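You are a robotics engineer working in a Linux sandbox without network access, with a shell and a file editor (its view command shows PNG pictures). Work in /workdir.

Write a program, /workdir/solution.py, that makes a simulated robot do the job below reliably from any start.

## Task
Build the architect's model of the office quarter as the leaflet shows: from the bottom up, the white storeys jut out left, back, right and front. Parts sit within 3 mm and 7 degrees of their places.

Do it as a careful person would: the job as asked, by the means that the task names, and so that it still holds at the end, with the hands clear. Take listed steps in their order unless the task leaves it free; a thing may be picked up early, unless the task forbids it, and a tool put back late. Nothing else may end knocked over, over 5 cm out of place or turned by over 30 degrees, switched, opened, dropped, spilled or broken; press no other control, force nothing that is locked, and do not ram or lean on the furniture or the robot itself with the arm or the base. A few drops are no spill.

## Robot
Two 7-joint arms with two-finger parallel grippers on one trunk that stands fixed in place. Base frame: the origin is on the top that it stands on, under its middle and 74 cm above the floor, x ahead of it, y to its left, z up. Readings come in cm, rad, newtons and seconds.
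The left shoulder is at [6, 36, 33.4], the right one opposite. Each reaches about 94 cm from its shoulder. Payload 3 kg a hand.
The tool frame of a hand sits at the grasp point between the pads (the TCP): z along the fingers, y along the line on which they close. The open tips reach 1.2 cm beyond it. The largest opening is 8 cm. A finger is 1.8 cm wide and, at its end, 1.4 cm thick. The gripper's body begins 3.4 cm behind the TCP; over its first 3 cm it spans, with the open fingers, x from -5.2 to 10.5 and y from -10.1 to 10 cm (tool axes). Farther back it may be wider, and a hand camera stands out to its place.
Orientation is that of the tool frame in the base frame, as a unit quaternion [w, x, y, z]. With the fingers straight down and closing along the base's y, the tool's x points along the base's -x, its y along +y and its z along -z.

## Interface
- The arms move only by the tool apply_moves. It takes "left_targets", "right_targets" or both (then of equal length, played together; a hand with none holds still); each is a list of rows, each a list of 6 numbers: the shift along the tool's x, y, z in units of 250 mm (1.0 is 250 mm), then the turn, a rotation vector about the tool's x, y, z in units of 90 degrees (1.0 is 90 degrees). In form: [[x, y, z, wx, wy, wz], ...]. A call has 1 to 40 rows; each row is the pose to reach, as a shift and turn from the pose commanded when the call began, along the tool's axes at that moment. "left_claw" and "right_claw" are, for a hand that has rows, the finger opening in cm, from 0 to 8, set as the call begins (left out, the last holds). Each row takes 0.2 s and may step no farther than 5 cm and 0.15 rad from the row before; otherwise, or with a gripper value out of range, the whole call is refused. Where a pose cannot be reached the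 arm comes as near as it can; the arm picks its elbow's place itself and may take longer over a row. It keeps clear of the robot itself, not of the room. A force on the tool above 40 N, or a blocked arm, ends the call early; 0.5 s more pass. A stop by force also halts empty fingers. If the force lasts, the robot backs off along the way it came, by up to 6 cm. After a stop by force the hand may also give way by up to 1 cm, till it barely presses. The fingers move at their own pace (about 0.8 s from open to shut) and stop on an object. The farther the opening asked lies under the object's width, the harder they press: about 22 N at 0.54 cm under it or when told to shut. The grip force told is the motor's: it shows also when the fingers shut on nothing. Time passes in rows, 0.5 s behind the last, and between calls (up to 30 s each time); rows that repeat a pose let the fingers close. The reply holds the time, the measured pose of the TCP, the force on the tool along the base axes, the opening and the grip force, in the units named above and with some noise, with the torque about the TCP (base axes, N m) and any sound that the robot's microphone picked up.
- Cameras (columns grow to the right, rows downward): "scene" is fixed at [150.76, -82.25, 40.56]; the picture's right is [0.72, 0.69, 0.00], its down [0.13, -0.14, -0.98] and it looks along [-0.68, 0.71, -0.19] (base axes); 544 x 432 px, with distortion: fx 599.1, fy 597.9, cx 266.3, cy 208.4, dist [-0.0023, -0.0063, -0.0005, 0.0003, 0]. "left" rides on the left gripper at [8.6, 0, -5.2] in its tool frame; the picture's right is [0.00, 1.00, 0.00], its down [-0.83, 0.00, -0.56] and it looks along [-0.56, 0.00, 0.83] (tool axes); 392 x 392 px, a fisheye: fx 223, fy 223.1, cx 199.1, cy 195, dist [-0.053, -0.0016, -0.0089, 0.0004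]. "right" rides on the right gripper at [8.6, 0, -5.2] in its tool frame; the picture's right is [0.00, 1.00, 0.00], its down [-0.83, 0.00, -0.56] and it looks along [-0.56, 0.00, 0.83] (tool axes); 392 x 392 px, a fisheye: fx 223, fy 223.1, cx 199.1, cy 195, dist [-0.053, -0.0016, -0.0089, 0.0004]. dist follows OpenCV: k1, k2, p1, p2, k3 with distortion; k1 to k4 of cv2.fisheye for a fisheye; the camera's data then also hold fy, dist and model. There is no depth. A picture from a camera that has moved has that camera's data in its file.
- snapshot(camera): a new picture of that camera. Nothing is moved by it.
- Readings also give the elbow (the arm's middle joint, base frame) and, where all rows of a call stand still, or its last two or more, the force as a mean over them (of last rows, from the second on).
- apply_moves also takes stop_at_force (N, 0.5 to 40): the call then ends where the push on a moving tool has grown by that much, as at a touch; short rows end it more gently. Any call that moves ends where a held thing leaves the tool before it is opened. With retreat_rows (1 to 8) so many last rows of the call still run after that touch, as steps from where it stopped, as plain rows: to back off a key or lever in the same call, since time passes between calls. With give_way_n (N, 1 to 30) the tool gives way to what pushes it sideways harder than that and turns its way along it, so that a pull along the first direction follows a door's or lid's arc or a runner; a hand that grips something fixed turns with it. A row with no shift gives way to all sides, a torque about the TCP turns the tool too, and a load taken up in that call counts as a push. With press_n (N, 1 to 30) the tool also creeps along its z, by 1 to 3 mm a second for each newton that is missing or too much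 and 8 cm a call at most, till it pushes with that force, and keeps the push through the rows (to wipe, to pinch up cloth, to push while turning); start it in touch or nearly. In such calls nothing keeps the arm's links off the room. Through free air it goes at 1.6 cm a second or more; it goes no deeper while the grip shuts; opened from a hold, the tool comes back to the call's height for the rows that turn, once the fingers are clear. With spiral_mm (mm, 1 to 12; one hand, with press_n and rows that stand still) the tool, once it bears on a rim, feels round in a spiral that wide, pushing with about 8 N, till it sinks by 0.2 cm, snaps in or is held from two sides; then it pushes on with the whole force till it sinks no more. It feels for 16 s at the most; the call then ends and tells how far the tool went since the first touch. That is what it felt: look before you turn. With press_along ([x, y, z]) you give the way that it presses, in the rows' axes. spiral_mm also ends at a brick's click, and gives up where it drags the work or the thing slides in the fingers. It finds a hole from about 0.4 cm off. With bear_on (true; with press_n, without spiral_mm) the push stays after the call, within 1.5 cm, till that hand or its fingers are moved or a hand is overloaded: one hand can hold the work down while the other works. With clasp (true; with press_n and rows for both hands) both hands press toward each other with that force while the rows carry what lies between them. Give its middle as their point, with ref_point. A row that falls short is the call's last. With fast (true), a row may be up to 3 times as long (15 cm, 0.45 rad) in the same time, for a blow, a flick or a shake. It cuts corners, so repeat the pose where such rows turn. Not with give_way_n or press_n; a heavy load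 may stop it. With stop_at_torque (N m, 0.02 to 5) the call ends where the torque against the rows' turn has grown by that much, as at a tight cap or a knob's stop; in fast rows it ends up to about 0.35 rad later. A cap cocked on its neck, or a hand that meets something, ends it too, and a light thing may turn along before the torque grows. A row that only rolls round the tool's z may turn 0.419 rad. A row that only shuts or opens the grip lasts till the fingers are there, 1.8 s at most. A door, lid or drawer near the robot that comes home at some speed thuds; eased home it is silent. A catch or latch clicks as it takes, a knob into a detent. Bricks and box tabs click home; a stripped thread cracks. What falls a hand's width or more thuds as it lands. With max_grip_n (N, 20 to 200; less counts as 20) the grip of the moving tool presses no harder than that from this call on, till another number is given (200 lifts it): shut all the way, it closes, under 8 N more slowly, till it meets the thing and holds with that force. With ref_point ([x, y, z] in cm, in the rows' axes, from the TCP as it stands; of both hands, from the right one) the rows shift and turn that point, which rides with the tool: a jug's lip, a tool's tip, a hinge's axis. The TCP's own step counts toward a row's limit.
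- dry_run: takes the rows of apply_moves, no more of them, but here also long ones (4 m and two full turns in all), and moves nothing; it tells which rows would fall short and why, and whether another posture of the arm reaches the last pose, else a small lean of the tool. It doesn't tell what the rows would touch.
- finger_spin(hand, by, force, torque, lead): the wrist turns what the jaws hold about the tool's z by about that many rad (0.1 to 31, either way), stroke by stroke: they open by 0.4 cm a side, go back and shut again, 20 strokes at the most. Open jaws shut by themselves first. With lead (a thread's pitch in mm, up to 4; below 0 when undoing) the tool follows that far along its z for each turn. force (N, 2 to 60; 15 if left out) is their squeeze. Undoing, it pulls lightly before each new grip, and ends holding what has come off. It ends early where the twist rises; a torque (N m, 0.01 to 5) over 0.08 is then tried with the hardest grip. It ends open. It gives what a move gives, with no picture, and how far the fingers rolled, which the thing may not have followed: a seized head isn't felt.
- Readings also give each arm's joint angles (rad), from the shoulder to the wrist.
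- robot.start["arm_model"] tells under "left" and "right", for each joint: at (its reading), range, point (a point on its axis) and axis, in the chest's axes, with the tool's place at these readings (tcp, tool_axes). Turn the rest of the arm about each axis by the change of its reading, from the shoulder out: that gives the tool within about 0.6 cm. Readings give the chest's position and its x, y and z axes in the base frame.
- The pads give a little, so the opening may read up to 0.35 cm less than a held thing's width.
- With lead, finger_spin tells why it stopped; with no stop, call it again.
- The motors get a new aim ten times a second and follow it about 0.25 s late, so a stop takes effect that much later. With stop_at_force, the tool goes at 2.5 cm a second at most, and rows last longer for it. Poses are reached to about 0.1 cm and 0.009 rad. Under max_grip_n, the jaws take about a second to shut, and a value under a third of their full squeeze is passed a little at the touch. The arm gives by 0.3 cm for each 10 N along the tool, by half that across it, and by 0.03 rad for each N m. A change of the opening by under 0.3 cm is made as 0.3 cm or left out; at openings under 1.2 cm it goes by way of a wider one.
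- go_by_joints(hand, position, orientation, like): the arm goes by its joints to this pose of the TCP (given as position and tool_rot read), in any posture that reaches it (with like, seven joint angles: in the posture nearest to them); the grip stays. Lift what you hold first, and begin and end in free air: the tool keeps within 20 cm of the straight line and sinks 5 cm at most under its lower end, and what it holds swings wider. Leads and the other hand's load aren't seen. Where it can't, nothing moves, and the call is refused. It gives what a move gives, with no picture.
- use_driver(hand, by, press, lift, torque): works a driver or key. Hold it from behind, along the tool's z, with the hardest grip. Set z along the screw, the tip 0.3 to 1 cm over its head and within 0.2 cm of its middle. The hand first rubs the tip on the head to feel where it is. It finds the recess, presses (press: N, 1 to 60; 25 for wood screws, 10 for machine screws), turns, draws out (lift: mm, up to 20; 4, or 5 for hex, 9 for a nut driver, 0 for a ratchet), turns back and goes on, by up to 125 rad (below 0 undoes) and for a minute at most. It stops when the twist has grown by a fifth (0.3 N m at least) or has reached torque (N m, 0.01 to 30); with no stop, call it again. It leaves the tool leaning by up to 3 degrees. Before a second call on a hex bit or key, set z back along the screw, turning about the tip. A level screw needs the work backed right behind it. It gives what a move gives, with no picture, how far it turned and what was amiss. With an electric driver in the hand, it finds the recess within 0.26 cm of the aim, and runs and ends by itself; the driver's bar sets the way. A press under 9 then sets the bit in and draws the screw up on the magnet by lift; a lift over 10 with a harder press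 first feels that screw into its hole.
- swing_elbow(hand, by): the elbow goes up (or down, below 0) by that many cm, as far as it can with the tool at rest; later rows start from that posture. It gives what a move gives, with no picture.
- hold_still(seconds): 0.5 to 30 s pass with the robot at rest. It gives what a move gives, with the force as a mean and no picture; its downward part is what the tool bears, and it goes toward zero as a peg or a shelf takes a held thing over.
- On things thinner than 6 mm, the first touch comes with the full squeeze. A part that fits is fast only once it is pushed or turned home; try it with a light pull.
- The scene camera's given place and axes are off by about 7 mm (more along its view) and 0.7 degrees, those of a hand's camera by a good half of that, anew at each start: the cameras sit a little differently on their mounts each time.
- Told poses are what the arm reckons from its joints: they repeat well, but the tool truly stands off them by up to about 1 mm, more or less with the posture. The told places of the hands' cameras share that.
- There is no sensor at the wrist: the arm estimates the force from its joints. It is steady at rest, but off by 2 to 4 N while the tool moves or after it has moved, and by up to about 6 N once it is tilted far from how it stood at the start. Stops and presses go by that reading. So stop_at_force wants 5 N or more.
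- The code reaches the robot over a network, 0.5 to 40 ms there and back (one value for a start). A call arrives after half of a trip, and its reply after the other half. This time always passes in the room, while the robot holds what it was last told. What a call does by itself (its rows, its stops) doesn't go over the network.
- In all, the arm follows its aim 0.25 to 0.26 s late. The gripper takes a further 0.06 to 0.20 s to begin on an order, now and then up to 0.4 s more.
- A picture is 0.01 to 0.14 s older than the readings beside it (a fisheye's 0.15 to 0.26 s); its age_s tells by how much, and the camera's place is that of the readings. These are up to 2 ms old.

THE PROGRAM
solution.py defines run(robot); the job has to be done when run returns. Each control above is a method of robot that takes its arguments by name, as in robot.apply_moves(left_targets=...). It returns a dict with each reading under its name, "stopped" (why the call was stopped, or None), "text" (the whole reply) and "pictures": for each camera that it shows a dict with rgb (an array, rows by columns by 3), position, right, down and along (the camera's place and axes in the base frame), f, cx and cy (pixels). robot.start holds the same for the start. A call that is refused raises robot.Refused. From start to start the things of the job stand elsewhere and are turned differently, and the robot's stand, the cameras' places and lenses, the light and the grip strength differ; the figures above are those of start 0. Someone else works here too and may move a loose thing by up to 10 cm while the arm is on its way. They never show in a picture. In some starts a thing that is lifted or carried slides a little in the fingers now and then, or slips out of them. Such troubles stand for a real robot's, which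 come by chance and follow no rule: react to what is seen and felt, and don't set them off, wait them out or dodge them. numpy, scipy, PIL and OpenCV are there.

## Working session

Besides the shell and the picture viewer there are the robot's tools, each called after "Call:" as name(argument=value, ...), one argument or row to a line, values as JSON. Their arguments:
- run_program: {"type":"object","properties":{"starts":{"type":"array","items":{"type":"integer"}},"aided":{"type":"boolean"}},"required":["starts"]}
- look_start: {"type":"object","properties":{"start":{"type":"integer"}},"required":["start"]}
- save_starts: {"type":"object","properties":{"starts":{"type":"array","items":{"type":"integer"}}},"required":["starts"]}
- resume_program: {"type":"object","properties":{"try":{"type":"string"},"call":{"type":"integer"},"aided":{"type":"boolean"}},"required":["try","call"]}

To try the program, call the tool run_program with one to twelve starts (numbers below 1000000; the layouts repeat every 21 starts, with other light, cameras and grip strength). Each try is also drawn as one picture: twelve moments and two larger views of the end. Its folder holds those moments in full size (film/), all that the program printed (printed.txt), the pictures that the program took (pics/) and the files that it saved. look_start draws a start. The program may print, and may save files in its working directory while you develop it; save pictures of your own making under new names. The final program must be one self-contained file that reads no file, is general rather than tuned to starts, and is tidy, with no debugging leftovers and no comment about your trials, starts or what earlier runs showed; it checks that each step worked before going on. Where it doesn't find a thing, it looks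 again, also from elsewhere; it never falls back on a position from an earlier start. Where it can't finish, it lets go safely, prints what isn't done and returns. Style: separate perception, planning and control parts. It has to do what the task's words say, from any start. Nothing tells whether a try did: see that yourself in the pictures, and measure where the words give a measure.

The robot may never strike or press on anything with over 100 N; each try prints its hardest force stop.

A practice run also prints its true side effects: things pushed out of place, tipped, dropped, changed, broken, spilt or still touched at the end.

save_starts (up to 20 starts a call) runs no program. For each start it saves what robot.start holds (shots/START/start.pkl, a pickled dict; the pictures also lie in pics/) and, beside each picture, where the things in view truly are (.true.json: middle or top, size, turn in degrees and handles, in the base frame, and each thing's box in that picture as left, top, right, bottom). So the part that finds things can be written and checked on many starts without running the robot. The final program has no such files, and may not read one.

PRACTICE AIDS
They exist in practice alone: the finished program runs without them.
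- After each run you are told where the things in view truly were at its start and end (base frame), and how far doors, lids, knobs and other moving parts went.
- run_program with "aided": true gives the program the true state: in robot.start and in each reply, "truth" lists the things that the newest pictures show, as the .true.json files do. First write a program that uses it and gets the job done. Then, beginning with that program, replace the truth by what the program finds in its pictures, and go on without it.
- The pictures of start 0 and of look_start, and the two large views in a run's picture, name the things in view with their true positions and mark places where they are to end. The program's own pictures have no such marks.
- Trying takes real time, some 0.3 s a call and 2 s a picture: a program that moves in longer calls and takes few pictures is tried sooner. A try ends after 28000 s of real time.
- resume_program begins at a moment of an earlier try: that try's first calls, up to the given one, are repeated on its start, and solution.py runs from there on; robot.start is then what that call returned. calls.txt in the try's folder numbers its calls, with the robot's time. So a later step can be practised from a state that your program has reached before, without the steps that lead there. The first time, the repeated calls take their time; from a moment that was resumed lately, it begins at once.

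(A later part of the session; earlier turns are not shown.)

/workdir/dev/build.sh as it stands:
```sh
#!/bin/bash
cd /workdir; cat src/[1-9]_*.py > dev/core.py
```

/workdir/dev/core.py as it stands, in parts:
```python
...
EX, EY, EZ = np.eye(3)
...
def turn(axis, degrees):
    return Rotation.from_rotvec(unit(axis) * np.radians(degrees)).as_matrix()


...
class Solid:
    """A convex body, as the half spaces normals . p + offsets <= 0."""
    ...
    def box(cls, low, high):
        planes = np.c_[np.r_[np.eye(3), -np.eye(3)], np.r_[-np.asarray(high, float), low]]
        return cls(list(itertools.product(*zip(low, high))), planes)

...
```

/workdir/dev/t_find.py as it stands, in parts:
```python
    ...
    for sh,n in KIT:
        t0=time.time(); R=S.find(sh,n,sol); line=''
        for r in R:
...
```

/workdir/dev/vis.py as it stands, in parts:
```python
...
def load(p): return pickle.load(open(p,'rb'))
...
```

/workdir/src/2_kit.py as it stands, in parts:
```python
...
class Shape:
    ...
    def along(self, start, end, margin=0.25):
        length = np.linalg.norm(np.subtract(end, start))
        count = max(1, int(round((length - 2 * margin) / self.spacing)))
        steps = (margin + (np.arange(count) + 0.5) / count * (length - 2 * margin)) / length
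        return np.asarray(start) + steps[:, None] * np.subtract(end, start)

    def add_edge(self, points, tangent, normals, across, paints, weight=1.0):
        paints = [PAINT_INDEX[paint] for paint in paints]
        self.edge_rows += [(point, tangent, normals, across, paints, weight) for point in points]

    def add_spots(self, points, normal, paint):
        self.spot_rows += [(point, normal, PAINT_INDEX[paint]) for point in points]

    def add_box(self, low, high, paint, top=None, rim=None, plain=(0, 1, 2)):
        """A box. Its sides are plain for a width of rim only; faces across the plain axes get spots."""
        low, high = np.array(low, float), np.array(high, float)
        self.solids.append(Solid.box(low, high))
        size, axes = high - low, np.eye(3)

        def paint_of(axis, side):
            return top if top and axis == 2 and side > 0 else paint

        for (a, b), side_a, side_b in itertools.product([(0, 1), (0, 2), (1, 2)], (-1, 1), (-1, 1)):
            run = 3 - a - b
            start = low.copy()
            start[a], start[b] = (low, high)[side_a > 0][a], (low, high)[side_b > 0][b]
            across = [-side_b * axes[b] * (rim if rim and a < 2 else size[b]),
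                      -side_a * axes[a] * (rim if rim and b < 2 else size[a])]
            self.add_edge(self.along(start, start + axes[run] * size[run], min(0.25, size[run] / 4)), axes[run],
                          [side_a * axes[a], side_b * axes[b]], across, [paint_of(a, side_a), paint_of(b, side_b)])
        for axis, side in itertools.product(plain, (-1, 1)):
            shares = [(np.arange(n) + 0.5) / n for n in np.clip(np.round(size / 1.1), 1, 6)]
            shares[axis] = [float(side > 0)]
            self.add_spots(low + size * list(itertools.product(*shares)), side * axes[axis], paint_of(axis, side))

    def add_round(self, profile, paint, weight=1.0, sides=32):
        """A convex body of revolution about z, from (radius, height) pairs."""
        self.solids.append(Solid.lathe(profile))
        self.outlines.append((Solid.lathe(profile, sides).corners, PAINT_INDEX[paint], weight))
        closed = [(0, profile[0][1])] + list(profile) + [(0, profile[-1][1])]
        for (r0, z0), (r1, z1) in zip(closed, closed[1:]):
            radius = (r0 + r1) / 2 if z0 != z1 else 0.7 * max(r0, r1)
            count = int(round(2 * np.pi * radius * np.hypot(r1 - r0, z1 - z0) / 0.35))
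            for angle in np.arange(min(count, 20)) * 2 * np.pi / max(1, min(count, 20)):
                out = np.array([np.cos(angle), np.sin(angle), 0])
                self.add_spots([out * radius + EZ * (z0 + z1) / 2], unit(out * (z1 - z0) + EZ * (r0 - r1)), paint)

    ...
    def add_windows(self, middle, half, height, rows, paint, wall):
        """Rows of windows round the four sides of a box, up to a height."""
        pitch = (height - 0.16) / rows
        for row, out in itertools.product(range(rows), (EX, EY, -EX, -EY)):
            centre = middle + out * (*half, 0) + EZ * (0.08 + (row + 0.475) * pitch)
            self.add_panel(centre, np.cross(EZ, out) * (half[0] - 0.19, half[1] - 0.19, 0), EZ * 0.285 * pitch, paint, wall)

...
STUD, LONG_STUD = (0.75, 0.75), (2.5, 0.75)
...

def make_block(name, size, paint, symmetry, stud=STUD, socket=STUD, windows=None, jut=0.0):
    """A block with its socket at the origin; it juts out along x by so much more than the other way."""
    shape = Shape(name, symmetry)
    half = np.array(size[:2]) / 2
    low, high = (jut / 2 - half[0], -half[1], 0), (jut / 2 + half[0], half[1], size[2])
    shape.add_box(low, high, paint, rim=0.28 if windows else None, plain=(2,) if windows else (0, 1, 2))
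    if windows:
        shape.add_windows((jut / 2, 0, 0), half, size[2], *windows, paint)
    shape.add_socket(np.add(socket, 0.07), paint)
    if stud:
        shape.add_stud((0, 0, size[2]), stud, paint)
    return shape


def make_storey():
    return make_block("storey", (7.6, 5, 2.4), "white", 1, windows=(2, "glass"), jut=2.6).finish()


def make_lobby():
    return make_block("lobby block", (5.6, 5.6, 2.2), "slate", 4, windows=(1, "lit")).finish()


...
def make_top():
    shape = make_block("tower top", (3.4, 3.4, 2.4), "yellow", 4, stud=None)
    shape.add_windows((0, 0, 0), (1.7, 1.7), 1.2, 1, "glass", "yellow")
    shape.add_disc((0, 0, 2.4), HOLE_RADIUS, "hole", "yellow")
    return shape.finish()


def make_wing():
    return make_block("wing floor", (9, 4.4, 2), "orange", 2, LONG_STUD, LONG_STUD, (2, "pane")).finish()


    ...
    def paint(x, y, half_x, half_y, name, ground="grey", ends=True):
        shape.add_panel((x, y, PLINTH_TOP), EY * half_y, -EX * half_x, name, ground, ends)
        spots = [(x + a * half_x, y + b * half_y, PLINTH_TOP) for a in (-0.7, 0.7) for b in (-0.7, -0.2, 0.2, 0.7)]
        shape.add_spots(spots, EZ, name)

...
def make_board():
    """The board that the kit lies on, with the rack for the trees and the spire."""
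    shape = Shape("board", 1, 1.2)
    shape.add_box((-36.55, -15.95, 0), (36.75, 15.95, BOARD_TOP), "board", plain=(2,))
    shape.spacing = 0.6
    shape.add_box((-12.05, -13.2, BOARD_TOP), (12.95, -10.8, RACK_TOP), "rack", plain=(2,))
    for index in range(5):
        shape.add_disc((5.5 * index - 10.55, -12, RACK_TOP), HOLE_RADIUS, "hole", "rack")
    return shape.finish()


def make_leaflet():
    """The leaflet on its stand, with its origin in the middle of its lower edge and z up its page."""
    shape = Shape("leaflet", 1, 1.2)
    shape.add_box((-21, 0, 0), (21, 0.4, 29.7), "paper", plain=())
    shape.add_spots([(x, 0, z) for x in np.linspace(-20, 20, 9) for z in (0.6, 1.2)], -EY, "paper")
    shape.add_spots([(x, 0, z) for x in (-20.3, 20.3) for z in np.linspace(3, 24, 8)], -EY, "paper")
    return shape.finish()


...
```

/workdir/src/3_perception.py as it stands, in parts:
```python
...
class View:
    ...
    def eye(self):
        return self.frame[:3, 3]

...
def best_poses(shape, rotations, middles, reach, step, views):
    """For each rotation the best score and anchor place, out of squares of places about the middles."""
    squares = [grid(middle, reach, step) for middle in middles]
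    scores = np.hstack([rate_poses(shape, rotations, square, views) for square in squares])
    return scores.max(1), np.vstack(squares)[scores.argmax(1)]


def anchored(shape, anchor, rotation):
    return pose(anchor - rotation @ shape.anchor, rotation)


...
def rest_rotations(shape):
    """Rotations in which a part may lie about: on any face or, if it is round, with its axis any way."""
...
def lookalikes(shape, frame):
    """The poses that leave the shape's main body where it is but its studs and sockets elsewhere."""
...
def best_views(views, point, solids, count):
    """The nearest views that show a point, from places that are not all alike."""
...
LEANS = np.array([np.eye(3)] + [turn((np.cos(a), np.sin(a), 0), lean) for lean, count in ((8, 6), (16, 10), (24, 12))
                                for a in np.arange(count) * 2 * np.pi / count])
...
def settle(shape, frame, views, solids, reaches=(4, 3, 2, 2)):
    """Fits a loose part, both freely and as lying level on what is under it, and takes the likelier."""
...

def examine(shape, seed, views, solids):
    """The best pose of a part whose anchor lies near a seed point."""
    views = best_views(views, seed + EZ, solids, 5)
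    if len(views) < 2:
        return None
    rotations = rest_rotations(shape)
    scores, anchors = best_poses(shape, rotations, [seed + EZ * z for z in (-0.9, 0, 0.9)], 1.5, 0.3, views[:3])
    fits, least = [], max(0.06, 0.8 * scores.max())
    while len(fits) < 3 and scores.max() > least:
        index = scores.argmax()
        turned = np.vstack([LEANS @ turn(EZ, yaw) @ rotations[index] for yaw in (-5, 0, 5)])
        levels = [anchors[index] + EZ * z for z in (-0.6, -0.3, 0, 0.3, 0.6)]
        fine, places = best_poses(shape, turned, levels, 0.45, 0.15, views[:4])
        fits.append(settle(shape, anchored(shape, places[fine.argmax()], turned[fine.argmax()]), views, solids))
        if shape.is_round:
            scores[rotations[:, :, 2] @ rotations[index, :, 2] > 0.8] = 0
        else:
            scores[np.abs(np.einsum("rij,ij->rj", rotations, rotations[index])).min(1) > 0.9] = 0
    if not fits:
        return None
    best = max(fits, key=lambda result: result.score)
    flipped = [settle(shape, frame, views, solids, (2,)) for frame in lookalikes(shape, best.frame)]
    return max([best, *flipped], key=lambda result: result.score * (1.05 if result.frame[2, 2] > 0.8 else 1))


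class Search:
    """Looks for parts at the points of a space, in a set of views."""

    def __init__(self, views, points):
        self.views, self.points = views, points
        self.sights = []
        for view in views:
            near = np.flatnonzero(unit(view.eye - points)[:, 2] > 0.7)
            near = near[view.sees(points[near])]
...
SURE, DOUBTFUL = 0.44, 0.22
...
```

View /tmp/a.png

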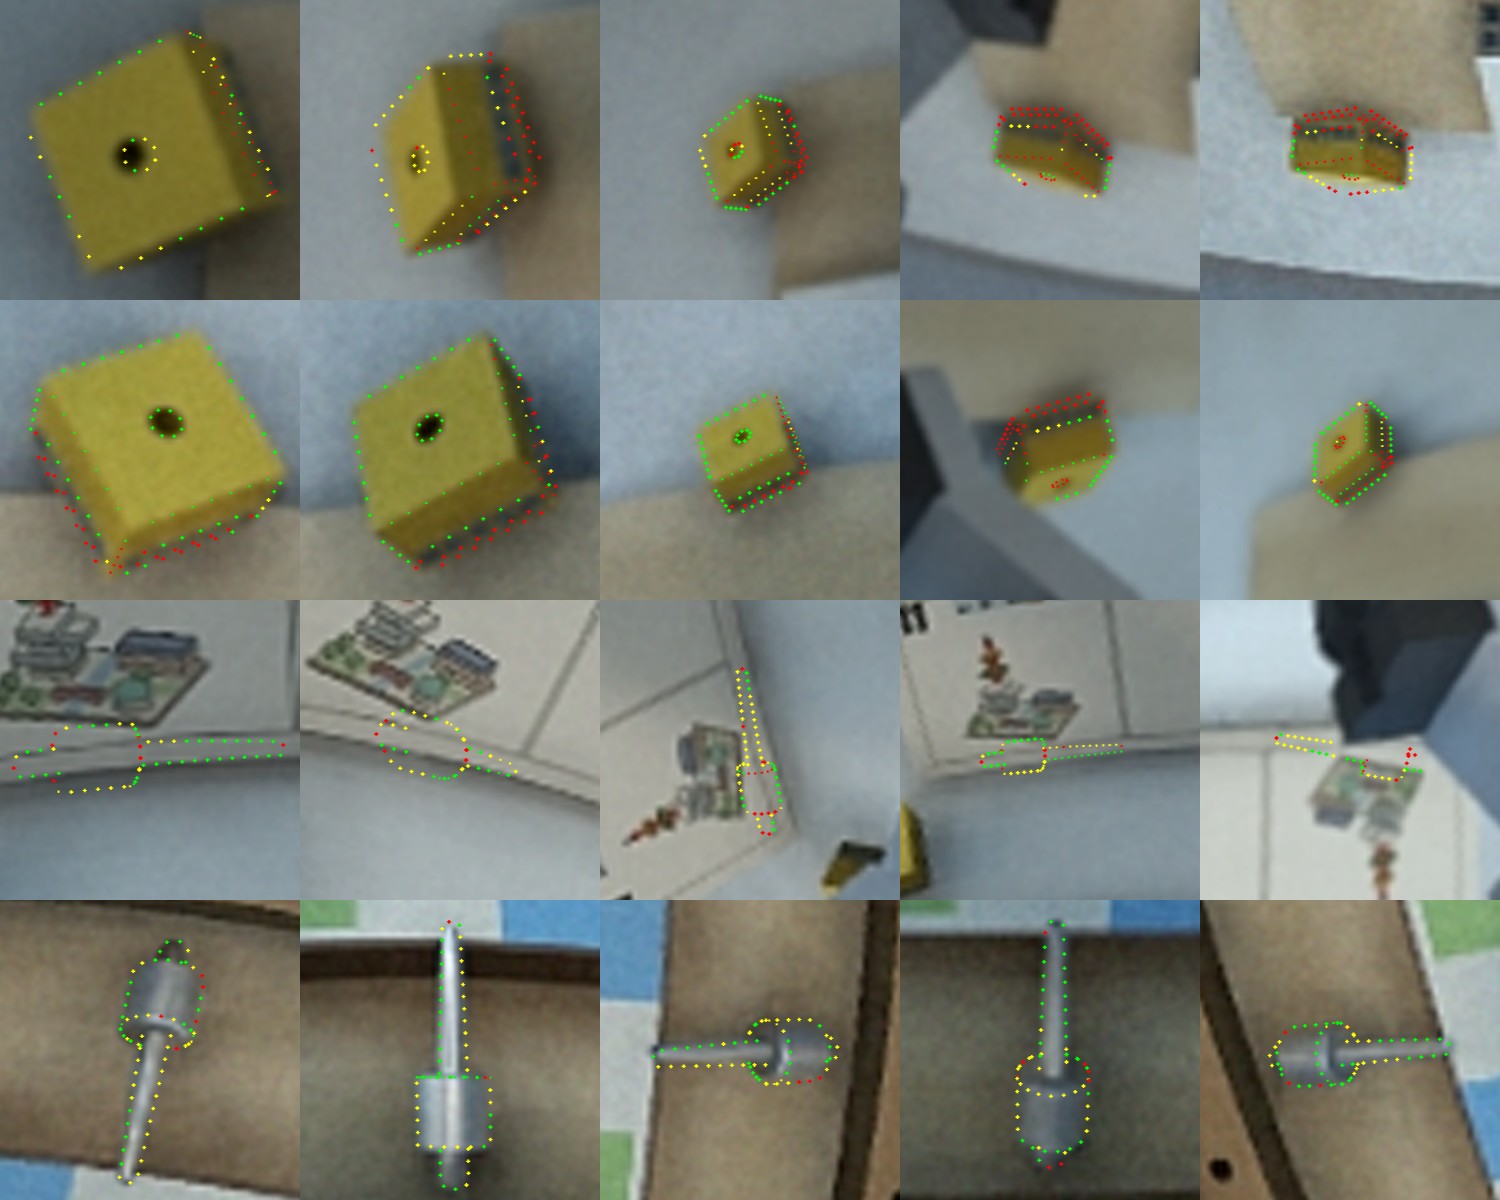

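```bash
cd /workdir; python - <<'E'
s=open('src/2_kit.py').read()
s=s.replace('''def make_block(name, size, paint, symmetry, stud=STUD, socket=STUD, windows=None, jut=0.0):
    """A block with its socket at the origin; it juts out along x by so much more than the other way."""''','''def make_block(name, size, paint, symmetry, stud=STUD, socket=STUD, windows=None, jut=0.0):
    """A block with its socket at the origin; it juts out along x by so much more than the other way.

    Its windows are given as the height that they fill, the number of rows and their paint.
    """''')
s=s.replace('''    shape.add_box(low, high, paint, rim=0.28 if windows else None, plain=(2,) if windows else (0, 1, 2))
    if windows:
        shape.add_windows((jut / 2, 0, 0), half, size[2], *windows, paint)
''','''    shape.add_box(low, high, paint, glazed=windows[0] if windows else 0)
    if windows:
        shape.add_windows((jut / 2, 0, 0), half, *windows, paint)
''')
s=s.replace('windows=(2, "glass")','windows=(2.4, 2, "glass")').replace('windows=(1, "lit")','windows=(2.2, 1, "lit")').replace('(2, "pane")','(2, 2, "pane")')
s=s.replace('''"yellow", 4, stud=None)
    shape.add_windows((0, 0, 0), (1.7, 1.7), 1.2, 1, "glass", "yellow")''','''"yellow", 4, stud=None, windows=(1.2, 1, "glass"))''')
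a=s.index('    def add_box'); b=s.index('    def add_round')
s=s[:a]+'''    def add_box(self, low, high, paint, glazed=0.0, spots=True):
        """A box. Up to the height that is glazed, only a narrow rim of its sides has the paint."""
        low, high = np.array(low, float), np.array(high, float)
        self.solids.append(Solid.box(low, high))
        size, axes = high - low, np.eye(3)
        for (a, b), side_a, side_b in itertools.product([(0, 1), (0, 2), (1, 2)], (-1, 1), (-1, 1)):
            run = 3 - a - b
            start = low.copy()
            start[a], start[b] = (low, high)[side_a > 0][a], (low, high)[side_b > 0][b]
            for point in self.along(start, start + axes[run] * size[run], min(0.25, size[run] / 4)):
                rim = 0.28 if glazed and point[2] <= glazed else np.inf
                across = [-side_b * axes[b] * min(rim, size[b]), -side_a * axes[a] * min(rim if b < 2 else np.inf, size[a])]
                self.add_edge([point], axes[run], [side_a * axes[a], side_b * axes[b]], across, [paint, paint])
        for axis, side in itertools.product(range(3 if spots else 0), (-1, 1)):
            shares = [(np.arange(n) + 0.5) / n for n in np.clip(np.round(size / 1.1), 1, 6)]
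            shares[axis] = [float(side > 0)]
            points = low + size * list(itertools.product(*shares))
            self.add_spots(points[(axis == 2) | (points[:, 2] > glazed)], side * axes[axis], paint)

'''+s[b:]
s=s.replace(', "board", plain=(2,))',', "board")').replace(', "rack", plain=(2,))',', "rack")').replace('"paper", plain=())','"paper", spots=False)')
open('src/2_kit.py','w').write(s)
s=open('src/3_perception.py').read()
a=s.index('def examine'); b=s.index('class Search')
s=s[:a]+'''def distinct_best(shape, rotations, scores, degrees, count):
    """Indices of the best scores, with rotations that differ by so much, or give another outline."""
    scores, least = scores.copy(), max(0.06, 0.8 * scores.max())
    while count > 0 and scores.max() > least:
        index, count = scores.argmax(), count - 1
        yield index
        cosines = np.einsum("rij,ij->rj", rotations, rotations[index])
        scores[(cosines[:, 2] if shape.is_round else np.abs(cosines).min(1)) > np.cos(np.radians(degrees))] = 0


def guesses(shape, seed, views):
    """Likely poses of a part whose anchor lies near a seed point, the best first."""
    rotations = rest_rotations(shape)
    scores, anchors = best_poses(shape, rotations, [seed + EZ * z for z in (-0.9, 0, 0.9)], 1.5, 0.3, views[:3])
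    for index in distinct_best(shape, rotations, scores, 30, 3):
        turned = np.vstack([LEANS @ turn(EZ, yaw) @ rotations[index] for yaw in (-6, 0, 6)])
        levels = [anchors[index] + EZ * z for z in (-0.6, -0.3, 0, 0.3, 0.6)]
        fine, places = best_poses(shape, turned, levels, 0.45, 0.15, views[:3])
        for best in distinct_best(shape, turned, fine, 10, 3):
            yield anchored(shape, places[best], turned[best])


def examine(shape, seed, views, solids):
    """The best fit of a part whose anchor lies near a seed point."""
    views = best_views(views, seed + EZ, solids, 4)
    fits = []
    for frame in guesses(shape, seed, views) if len(views) > 1 else ():
        fits.append(settle(shape, frame, views, solids))
        best = max(fits, key=lambda result: result.score)
        if best.score > SURE + 0.05 or best.score < DOUBTFUL - 0.2 + 0.06 * len(fits):
            break
    if not fits or best.score < DOUBTFUL / 2:
        return None
    flipped = [settle(shape, frame, views, solids, (2,)) for frame in lookalikes(shape, best.frame)]
    return max([best, *flipped], key=lambda result: result.score * (1.05 if result.frame[2, 2] > 0.8 else 1))


'''+s[b:]
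open('src/3_perception.py','w').write(s)
E
dev/build.sh; cd dev; export OMP_NUM_THREADS=1 OPENBLAS_NUM_THREADS=1; sed -i 's/^        t0=time.time(); R=S.find/        core.SURE=.7 if sh is SPIRE else .44; core.DEBUG=sh is SPIRE or len(sys.argv)>2\n        t0=time.time(); R=S.find/' t_find.py; (python t_find.py [0,7,8] > /tmp/o1 &  python t_find.py [10,15,16] > /tmp/o2; wait); cat /tmp/o1 /tmp/o2 | grep -v None | awk '/^    spire/{ if ($(NF-2)>0.27) print; next} {print}'
```

```text
0 0.3
  wing floor   2.4s 2/2  | 0.51 t0 (0) d0.07 y-0 | 0.48 t0 (0) d0.08 y-0
  solar roof   1.7s 1/1  | 0.46 t0 (0) d0.12 y0
  dome         1.2s 1/1  | 0.59 t0 (0) d0.07 y-0
  footbridge   1.8s 1/1  | 0.47 t0 (0) d0.06 y0
  tower top    3.2s 1/1  | 0.40 t21 (21) d0.08 y3
  roof garden  1.6s 1/1  | 0.60 t0 (0) d0.07 y0
  tree         5.3s 4/4  | 0.63 t0 (0) d0.07 y0 | 0.55 t11 | 0.40 t14 | 0.32 t14
  lobby block  1.1s 1/1  | 0.55 t0 (0) d0.07 y-0
  round hall   1.1s 1/1  | 0.62 t0 (0) d0.07 y-0
  storey       4.6s 4/4  | 0.54 t2 (0) d0.07 y0 | 0.52 t3 (0) d0.06 y0 | 0.51 t0 (0) d0.06 y-0 | 0.50 t0 (0) d0.11 y0
    spire [70.   4.1  2.7] [69.892  3.734  2.926] 0.48 0.51 0.89
    spire [70.75  3.35  0.9 ] [69.896  3.731  2.921] 0.48 0.50 0.90
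    spire [46.   7.1  4.5] [45.643  6.799  4.25 ] 0.37 0.39 0.92
    spire [32.5 41.6  2.7] [32.808 38.41   0.995] 0.28 0.29 0.92
  spire        10.4s 1/1  | 0.48 t1 (0) d0.14 y-0
7 0.5
  wing floor   5.8s 2/2  | 0.50 t0 (0) d0.05 y-0 | 0.50 t0 (0) d0.06 y0
  solar roof   1.5s 1/1  | 0.65 t3 (0) d0.16 y0
  dome         0.8s 1/1  | 0.67 t16 (16) d0.11 y-0
  footbridge   1.1s 1/1  | 0.49 t0 (0) d0.05 y0
  tower top    1.2s 1/1  | 0.47 t0 (0) d0.04 y1
  roof garden  1.3s 1/1  | 0.63 t0 (0) d0.04 y0
  tree         1.8s 4/4  | 0.61 t89 | 0.60 t90 | 0.60 t99 | 0.51 t108 (101) d0.25 y0
  lobby block  1.7s 1/1  | 0.57 t0 (0) d0.04 y0
  round hall   0.9s 1/1  | 0.58 t16 (17) d0.13 y0
  storey       3.8s 4/4  | 0.57 t3 (0) d0.07 y0 | 0.55 t0 (0) d0.03 y0 | 0.52 t0 (0) d0.04 y0 | 0.49 t0 (0) d0.04 y0
    spire [70.   7.1  1.8] [71.897  7.324  0.731] 0.39 0.43 0.81
    spire [ 30.25 -13.9    0.9 ] [ 30.459 -10.747   1.395] 0.34 0.37 0.95
    spire [29.5 28.1  2.7] [29.739 25.117  1.271] 0.39 0.41 0.93
    spire [29.5 11.6  2.7] [29.95  11.472  0.986] 0.42 0.44 0.94
    spire [ 30.25 -13.15   2.7 ] [ 30.382 -10.025   1.242] 0.36 0.37 0.95
  spire        10.7s 1/1  | 0.42 t87 (104) d42.16 y-0
8 0.5
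  wing floor   12.3s 2/2  | 0.47 t0 (0) d0.07 y-0 | 0.42 t0 (0) d0.10 y0
  solar roof   1.2s 1/1  | 0.50 t0 (0) d0.05 y-0
  dome         0.7s 1/1  | 0.64 t0 (0) d0.04 y0
  footbridge   0.9s 1/1  | 0.57 t90 (90) d0.06 y-0
  tower top    0.7s 1/1  | 0.45 t0 (0) d0.08 y0
  roof garden  1.0s 1/1  | 0.53 t0 (0) d0.13 y-0
  tree         2.4s 4/4  | 0.54 t88 | 0.53 t89 | 0.52 t88 (90) d0.13 y-0 | 0.49 t16
  lobby block  1.5s 1/1  | 0.50 t0 (0) d0.09 y-0
  round hall   1.0s 1/1  | 0.60 t0 (0) d0.04 y-0
  storey       5.9s 4/4  | 0.59 t0 (0) d0.12 y-0 | 0.57 t0 (0) d0.07 y0 | 0.52 t0 (0) d0.07 y-0 | 0.48 t0 (0) d0.13 y-0
    spire [60.6  48.75  2.7 ] [60.626 48.574  3.702] 0.40 0.41 0.88
    spire [41.1  12.75  4.5 ] [40.198 12.8    2.345] 0.32 0.36 0.88
    spire [29.85 10.5   1.8 ] [30.245  7.707  0.755] 0.30 0.35 0.93
    spire [60.6 48.   4.5] [60.623 48.576  3.702] 0.39 0.40 0.88
    spire [29.1 -6.   2.7] [29.981 -5.418  1.225] 0.31 0.32 0.95
    spire [ 29.1  -14.25   1.8 ] [ 29.939 -11.148   1.593] 0.31 0.32 0.95
  spire        8.5s 1/1  | 0.40 t0 (0) d0.04 y-0
10 0.4
  wing floor   2.4s 2/2  | 0.54 t0 (0) d0.11 y0 | 0.50 t0 (0) d0.08 y-0
  solar roof   2.1s 1/1  | 0.62 t0 (0) d0.11 y0
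  dome         1.2s 1/1  | 0.73 t0 (0) d0.03 y0
  footbridge   1.7s 1/1  | 0.49 t0 (0) d0.05 y-1
  tower top    3.7s 1/1  | 0.41 t16 (16) d0.05 y2
  roof garden  1.3s 1/1  | 0.61 t0 (0) d0.10 y-0
  tree         2.1s 4/4  | 0.61 t89 | 0.56 t0 | 0.51 t98 (90) d0.21 y-0 | 0.50 t113
  lobby block  1.7s 1/1  | 0.51 t0 (0) d0.10 y-0
  round hall   3.1s 1/1  | 0.54 t2 (0) d0.07 y-0
  storey       11.7s 4/4  | 0.50 t0 (0) d0.08 y-0 | 0.49 t0 (0) d0.11 y-0 | 0.48 t2 (0) d0.09 y-0 | 0.47 t0 (0) d0.11 y-0
    spire [62.5  2.5  1.8] [61.059  2.68   2.302] 0.47 0.50 0.88
    spire [ 28.   -13.25   0.9 ] [ 28.334 -10.311   1.138] 0.38 0.40 0.88
    spire [61.75  3.25  3.6 ] [61.061  2.671  2.287] 0.47 0.50 0.88
    spire [30.25 28.    2.7 ] [30.387 25.07   1.029] 0.38 0.40 0.91
    spire [34.75  0.25  1.8 ] [35.267  3.301  3.033] 0.31 0.35 0.88
    spire [29.5 11.5  2.7] [29.964 12.106  1.669] 0.35 0.38 0.85
  spire        11.7s 1/1  | 0.47 t71 (69) d0.11 y0
15 0.4
  wing floor   3.1s 2/2  | 0.56 t0 (0) d0.09 y0 | 0.51 t0 (0) d0.07 y-0
  solar roof   1.2s 1/1  | 0.53 t0 (0) d0.14 y-0
  dome         0.8s 1/1  | 0.69 t0 (0) d0.14 y-0
  footbridge   0.9s 1/1  | 0.49 t0 (0) d0.09 y0
  tower top    0.7s 1/1  | 0.45 t0 (0) d0.02 y-0
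  roof garden  1.0s 1/1  | 0.60 t0 (0) d0.07 y1
  tree         5.2s 4/4  | 0.61 t89 | 0.53 t6 | 0.53 t3 | 0.43 t94 (90) d0.08 y-0
  lobby block  1.1s 1/1  | 0.56 t0 (0) d0.05 y0
  round hall   0.9s 1/1  | 0.58 t0 (0) d0.12 y-0
  storey       3.6s 4/4  | 0.59 t0 (0) d0.04 y0 | 0.57 t0 (0) d0.07 y0 | 0.51 t0 (0) d0.06 y0 | 0.49 t0 (0) d0.06 y0
    spire [71.371 21.331  0.9  ] [74.204 21.685  0.774] 0.46 0.51 0.81
    spire [54.474 15.037  4.5  ] [54.92  15.014  4.389] 0.34 0.35 0.95
    spire [70.623 21.285  2.7  ] [74.128 21.788  0.9  ] 0.39 0.46 0.79
    spire [72.868 21.422  2.7  ] [74.204 21.686  0.782] 0.46 0.51 0.81
    spire [28.854 28.498  1.8  ] [29.914 25.511  1.52 ] 0.37 0.39 0.92
    spire [29.862 12.029  2.7  ] [30.692 12.547  1.889] 0.35 0.38 0.92
    spire [73.617 21.468  0.9  ] [74.204 21.685  0.775] 0.46 0.51 0.81
  spire        8.5s 1/1  | 0.46 t89 (90) d0.13 y-0
16 0.3
  wing floor   3.7s 2/2  | 0.53 t0 (0) d0.09 y-0 | 0.47 t0 (0) d0.12 y-0
  solar roof   1.4s 1/1  | 0.54 t1 (0) d0.15 y0
  dome         1.0s 1/1  | 0.65 t0 (0) d0.14 y0
  footbridge   1.5s 1/1  | 0.45 t0 (0) d0.17 y0
  tower top    3.0s 1/1  | 0.41 t20 (21) d0.05 y-3
  roof garden  1.6s 1/1  | 0.53 t0 (0) d0.06 y-0
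  tree         1.8s 4/4  | 0.56 t0 | 0.53 t12 | 0.52 t98 (101) d0.10 y-0 | 0.49 t88
  lobby block  1.1s 1/1  | 0.45 t18 (18) d0.08 y-0
  round hall   1.7s 1/1  | 0.55 t0 (0) d0.10 y0
  storey       17.9s 4/4  | 0.52 t1 (0) d0.07 y-0 | 0.48 t2 (0) d0.08 y-0 | 0.45 t3 (0) d0.08 y-0 | 0.44 t2 (0) d0.10 y0
    spire [61.8 13.5  1.8] [60.069 13.264  2.28 ] 0.45 0.49 0.85
    spire [31.05  9.75  2.7 ] [30.986  7.317  0.928] 0.38 0.41 0.91
    spire [33.3  21.75  2.7 ] [32.548 19.22   1.588] 0.35 0.47 0.91
    spire [28.05 -6.    2.7 ] [29.248 -5.288  2.45 ] 0.28 0.31 0.95
    spire [31.05 12.75  2.7 ] [32.577 15.837  1.533] 0.31 0.33 0.92
    spire [72.3  6.   0.9] [72.544  4.972  1.39 ] 0.28 0.32 0.78
    spire [45.3   9.75  4.5 ] [44.254  9.083  2.379] 0.34 0.39 0.85
  spire        10.8s 1/1  | 0.45 t67 (72) d0.19 y-0
```

```bash
cd /workdir; grep -E "=== start|tree|spire" layouts.txt | cut -c1-100 | awk '/===/{printf "\n%s:",$3; next}{printf " %s",$0}' | sed 's/  */ /g; s/\[2.3, 2.3, 5.0\]//; s/\[1.4, 1.4, 5.6\]//'; cd dev; python -c "
from data import *
for s in (15,16,8):
  for n,f in pickle.load(open(f'/tmp/found{s}.pkl','rb')):
    if n=='tree': print(s,f[:3,3],f[:3,2])
d=vis.load('../shots/0/start.pkl'); print(d.keys()); print(d['arm_model'])
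for f in sorted(glob.glob('../runs/008_start0/*.pkl'))[::2]:
    st=vis.load(f)['state']; h=os.path.basename(f).split('_')[0]; print(os.path.basename(f),st[h+'_position'],st[h+'_joint angles'],st[h+'_elbow'])
print(st.keys())
"
```

```text
0: spire [69.9, 3.8, 2.8]  -36.0 0 [0.0, 5.6] model tree [55.5, -24.6, 2.5]  -163.0 0 [0.0, 5.0] 
1: spire [60.9, 4.8, 3.7]  81.0 0 [0.9, 6.5] model tree [61.6, 8.5, 2.1]  133.0 90 [0.9, 3.2] 
2: spire [60.8, 15.9, 3.7]  -178.0 0 [0.9, 6.5] model tree [62.2, 2.8, 2.3]  -77.0 101 [0.7, 3.9] 
3: spire [68.4, 22.1, 3.7]  168.0 0 [0.9, 6.5] model tree [64.6, -1.1, 2.0]  54.0 90 [0.6, 3.4] 
4: spire [67.1, 13.3, 3.7]  -156.0 0 [0.9, 6.5] model tree [67.1, 8.2, 2.0]  169.0 90 [0.6, 3.4] 
5: spire [69.6, 22.1, 2.8]  -43.0 0 [0.0, 5.6] model tree [67.4, -1.9, 2.0]  102.0 90 [0.6, 3.4] 
6: spire [63.2, 13.6, 3.7]  176.0 0 [0.9, 6.5] model tree [70.4, 17.8, 2.5]  82.0 0 [0.0, 5.0] 
7: spire [71.9, 7.3, 0.6]  -103.0 104 [-1.0, 2.2] model tree [68.0, 17.3, 2.3]  132.0 101 [0.2, 4.4] 
8: spire [60.6, 48.6, 3.7]  169.0 0 [0.9, 6.5] model tree [57.0, 12.5, 2.1]  173.0 90 [0.9, 3.2] 
9: spire [63.0, 5.7, 3.7]  40.0 0 [0.9, 6.5] model tree [73.7, -0.9, 1.1]  90.0 90 [-0.3, 2.5] 
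10: spire [61.1, 2.7, 2.2]  55.0 69 [0.3, 4.1] model tree [68.2, -0.4, 2.0]  131.0 90 [0.6, 3.4] 
11: spire [70.2, 11.0, 2.8]  -16.0 0 [0.0, 5.6] model tree [62.4, 6.1, 2.0]  -140.0 90 [0.6, 3.4] 
12: spire [57.5, 35.2, 3.7]  148.0 0 [0.9, 6.5] model tree [61.3, 5.0, 2.2]  -99.0 98 [0.5, 4.0] 
13: spire [62.7, 11.2, 3.7]  165.0 0 [0.9, 6.5] model tree [68.7, 1.6, 2.0]  -6.0 90 [0.6, 3.4] 
14: spire [73.3, 23.1, 0.7]  90.0 90 [-0.1, 1.5] model tree [68.2, 0.5, 2.0]  33.0 90 [0.6, 3.4] 
15: spire [74.1, 21.7, 0.7]  92.0 90 [-0.3, 1.6] model tree [68.2, -2.5, 2.1]  166.0 90 [0.9, 3.2] 
16: spire [60.1, 13.2, 2.1]  -107.0 72 [0.3, 3.9] model tree [62.3, 4.1, 2.3]  -134.0 101 [0.4, 4.2] 
17: spire [48.1, 29.7, 3.7]  38.0 0 [0.9, 6.5] model tree [68.2, -0.8, 2.1]  -16.0 90 [0.9, 3.2] 
18: spire [69.4, 10.7, 3.7]  -131.0 0 [0.9, 6.5] model tree [70.5, 6.6, 2.5]  174.0 0 [0.0, 5.0] 
19: spire [68.3, 11.5, 3.7]  -86.0 0 [0.9, 6.5] model tree [69.2, 3.4, 2.0]  -69.0 90 [0.6, 3.4] 15 [58.978 35.519  2.007] [ 0.353 -0.935  0.015]
15 [65.345 16.49   1.265] [-0.107 -0.022  0.994]
15 [65.572  5.237  1.341] [0.011 0.052 0.999]
15 [67.423 -4.865  2.32 ] [ 0.294  0.954 -0.064]
16 [69.618 23.296  0.004] [ 0. -0.  1.]
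16 [70.159 10.813  0.141] [-0.184 -0.087  0.979]
16 [63.868  2.251  2.63 ] [-0.665  0.733 -0.141]
16 [64.644 -4.941  2.062] [-0.981 -0.191  0.037]
8 [55.356 33.957  2.043] [0.961 0.274 0.029]
8 [60.186  5.652  1.982] [-0.996 -0.093  0.011]
8 [56.705 10.046  1.901] [0.125 0.992 0.03 ]
8 [64.914 52.607  0.147] [-0.147 -0.226  0.963]
dict_keys(['stopped', 'text', 'time_s', 'left_position', 'left_tool_rot', 'left_ft_force', 'left_moment', 'left_opening', 'left_grasp_force', 'left_joint angles', 'left_elbow', 'right_position', 'right_tool_rot', 'right_ft_force', 'right_moment', 'right_opening', 'right_grasp_force', 'right_joint angles', 'right_elbow', 'chest position', 'chest axes', 'pictures', 'arm_model'])
{'left': {'at': [-0.13963, -0.21869, 0.01134, 2.45481, 0.00349, 0.90478, -0.13107], 'range': [[-2.86234, 2.86234], [-1.72788, 1.72788], [-2.86234, 2.86234], [0.10472, 3.03687], [-2.86234, 2.86234], [-0.57596, 3.12414], [-3.64774, 2.07694]], 'point': [[6.0, 36.0, 0.0], [6.0, 36.0, 0.0], [-0.79, 35.05, 30.85], [7.2, 36.07, 32.64], [42.2, 40.64, 15.43], [42.2, 40.64, 15.43], [50.94, 41.79, 4.73]], 'axis': [[0.0, 0.0, -1.0], [-0.1392, 0.9903, 0.0], [0.2148, 0.0302, -0.9762], [-0.1283, 0.9917, 0.0025], [-0.78, -0.1024, 0.6173], [-0.1304, 0.9915, -0.0003], [-0.0007, 0.0002, 1.0]], 'slides': [False, False, False, False, False, False, False], 'tcp': [50.94, 41.79, -5.27], 'tool_axes': [[-1.0, 0.0003, -0.0007], [0.0003, 1.0, -0.0002], [0.0007, -0.0002, -1.0]]}, 'right': {'at': [-0.00314, 0.30404, 0.00314, 1.79629, -0.00192, 1.04074, 0.00105], 'range': [[-2.86234, 2.86234], [-1.72788, 1.72788], [-2.86234, 2.86234], [0.10472, 3.03687], [-2.86234, 2.86234], [-0.57596, 3.12414], [-3.64774, 2.07694]], 'point': [[6.0, -36.0, 0.0], [6.0, -36.0, 0.0], [15.46, -36.03, 30.15], [23.33, -36.03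, 27.68], [60.64, -36.02, 15.4], [60.64, -36.02, 15.4], [69.44, -36.02, 4.71]], 'axis': [[0.0, 0.0, 1.0], [0.0031, 1.0, 0.0], [0.2994, -0.0009, 0.9541], [0.0, 1.0, 0.001], [0.863, 0.0005, -0.5052], [-0.001, 1.0, -0.0007], [0.0004, -0.0007, -1.0]], 'slides': [False, False, False, False, False, False, False], 'tcp': [69.45, -36.02, -5.29], 'tool_axes': [[-1.0, 0.0, -0.0004], [0.0, 1.0, -0.0007], [0.0004, -0.0007, -1.0]]}}
left_cal0.pkl [51.52, 12.0, 17.38] [0.178, 0.216, 0.29, 2.213, 0.023, 0.885, 0.456] [19.92, 31.09, 62.58]
left_cal2.pkl [49.62, 10.67, 17.42] [0.028, 0.099, 0.497, 2.461, -0.353, 0.482, -2.142] [16.22, 31.78, 64.11]
left_grid0.pkl [46.01, 11.98, 14.98] [-0.003, 0.251, 0.492, 2.257, 0.07, 1.002, 0.45] [20.91, 32.21, 62.2]
left_grid2.pkl [74.03, 11.94, 14.96] [0.187, 1.154, 0.298, 0.691, -0.14, 1.682, 0.375] [37.11, 27.6, 38.99]
left_grid4.pkl [60.0, 27.97, 14.92] [-0.175, 0.463, 0.333, 1.908, -0.098, 1.175, 0.211] [27.2, 37.02, 58.2]
left_grid6.pkl [46.09, 43.91, 15.0] [-0.365, 0.103, 0.194, 2.424, -0.103, 0.998, -0.099] [17.11, 38.59, 64.02]
left_grid8.pkl [74.03, 43.93, 14.95] [-0.227, 0.901, 0.197, 1.129, -0.183, 1.503, -0.031] [35.41, 41.12, 46.7]
right_cal0.pkl [51.52, 11.99, 17.41] [0.469, 0.614, 0.374, 1.632, -0.096, 1.052, 0.846] [26.5, -22.21, 54.8]
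right_cal2.pkl [49.59, 13.36, 17.38] [0.208, 0.63, 0.757, 1.812, -0.756, 0.897, -1.627] [27.81, -25.6, 55.41]
right_grid0.pkl [46.09, -3.98, 15.02] [0.271, 0.346, 0.349, 2.101, 0.122, 1.037, 0.534] [22.61, -28.49, 60.5]
right_grid2.pkl [71.67, -3.96, 15.02] [0.339, 1.206, 0.209, 0.585, -0.035, 1.703, 0.452] [35.99, -23.59, 37.19]
right_grid4.pkl [60.01, -20.14, 14.93] [0.073, 0.489, 0.202, 1.845, 0.007, 1.189, 0.264] [27.8, -32.72, 57.5]
right_over.pkl [56.02, 1.99, 34.15] [0.278, 0.489, 0.4, 1.374, 0.049, 1.614, 0.66] [25.78, -27.02, 57.69]
dict_keys(['stopped', 'text', 'time_s', 'left_position', 'left_tool_rot', 'left_ft_force', 'left_mean force', 'left_moment', 'left_opening', 'left_grasp_force', 'left_joint angles', 'left_elbow', 'right_position', 'right_tool_rot', 'right_ft_force', 'right_mean force', 'right_moment', 'right_opening', 'right_grasp_force', 'right_joint angles', 'right_elbow', 'chest position', 'chest axes', 'hardest press of base, trunk or arm so far', 'stops so far'])
```

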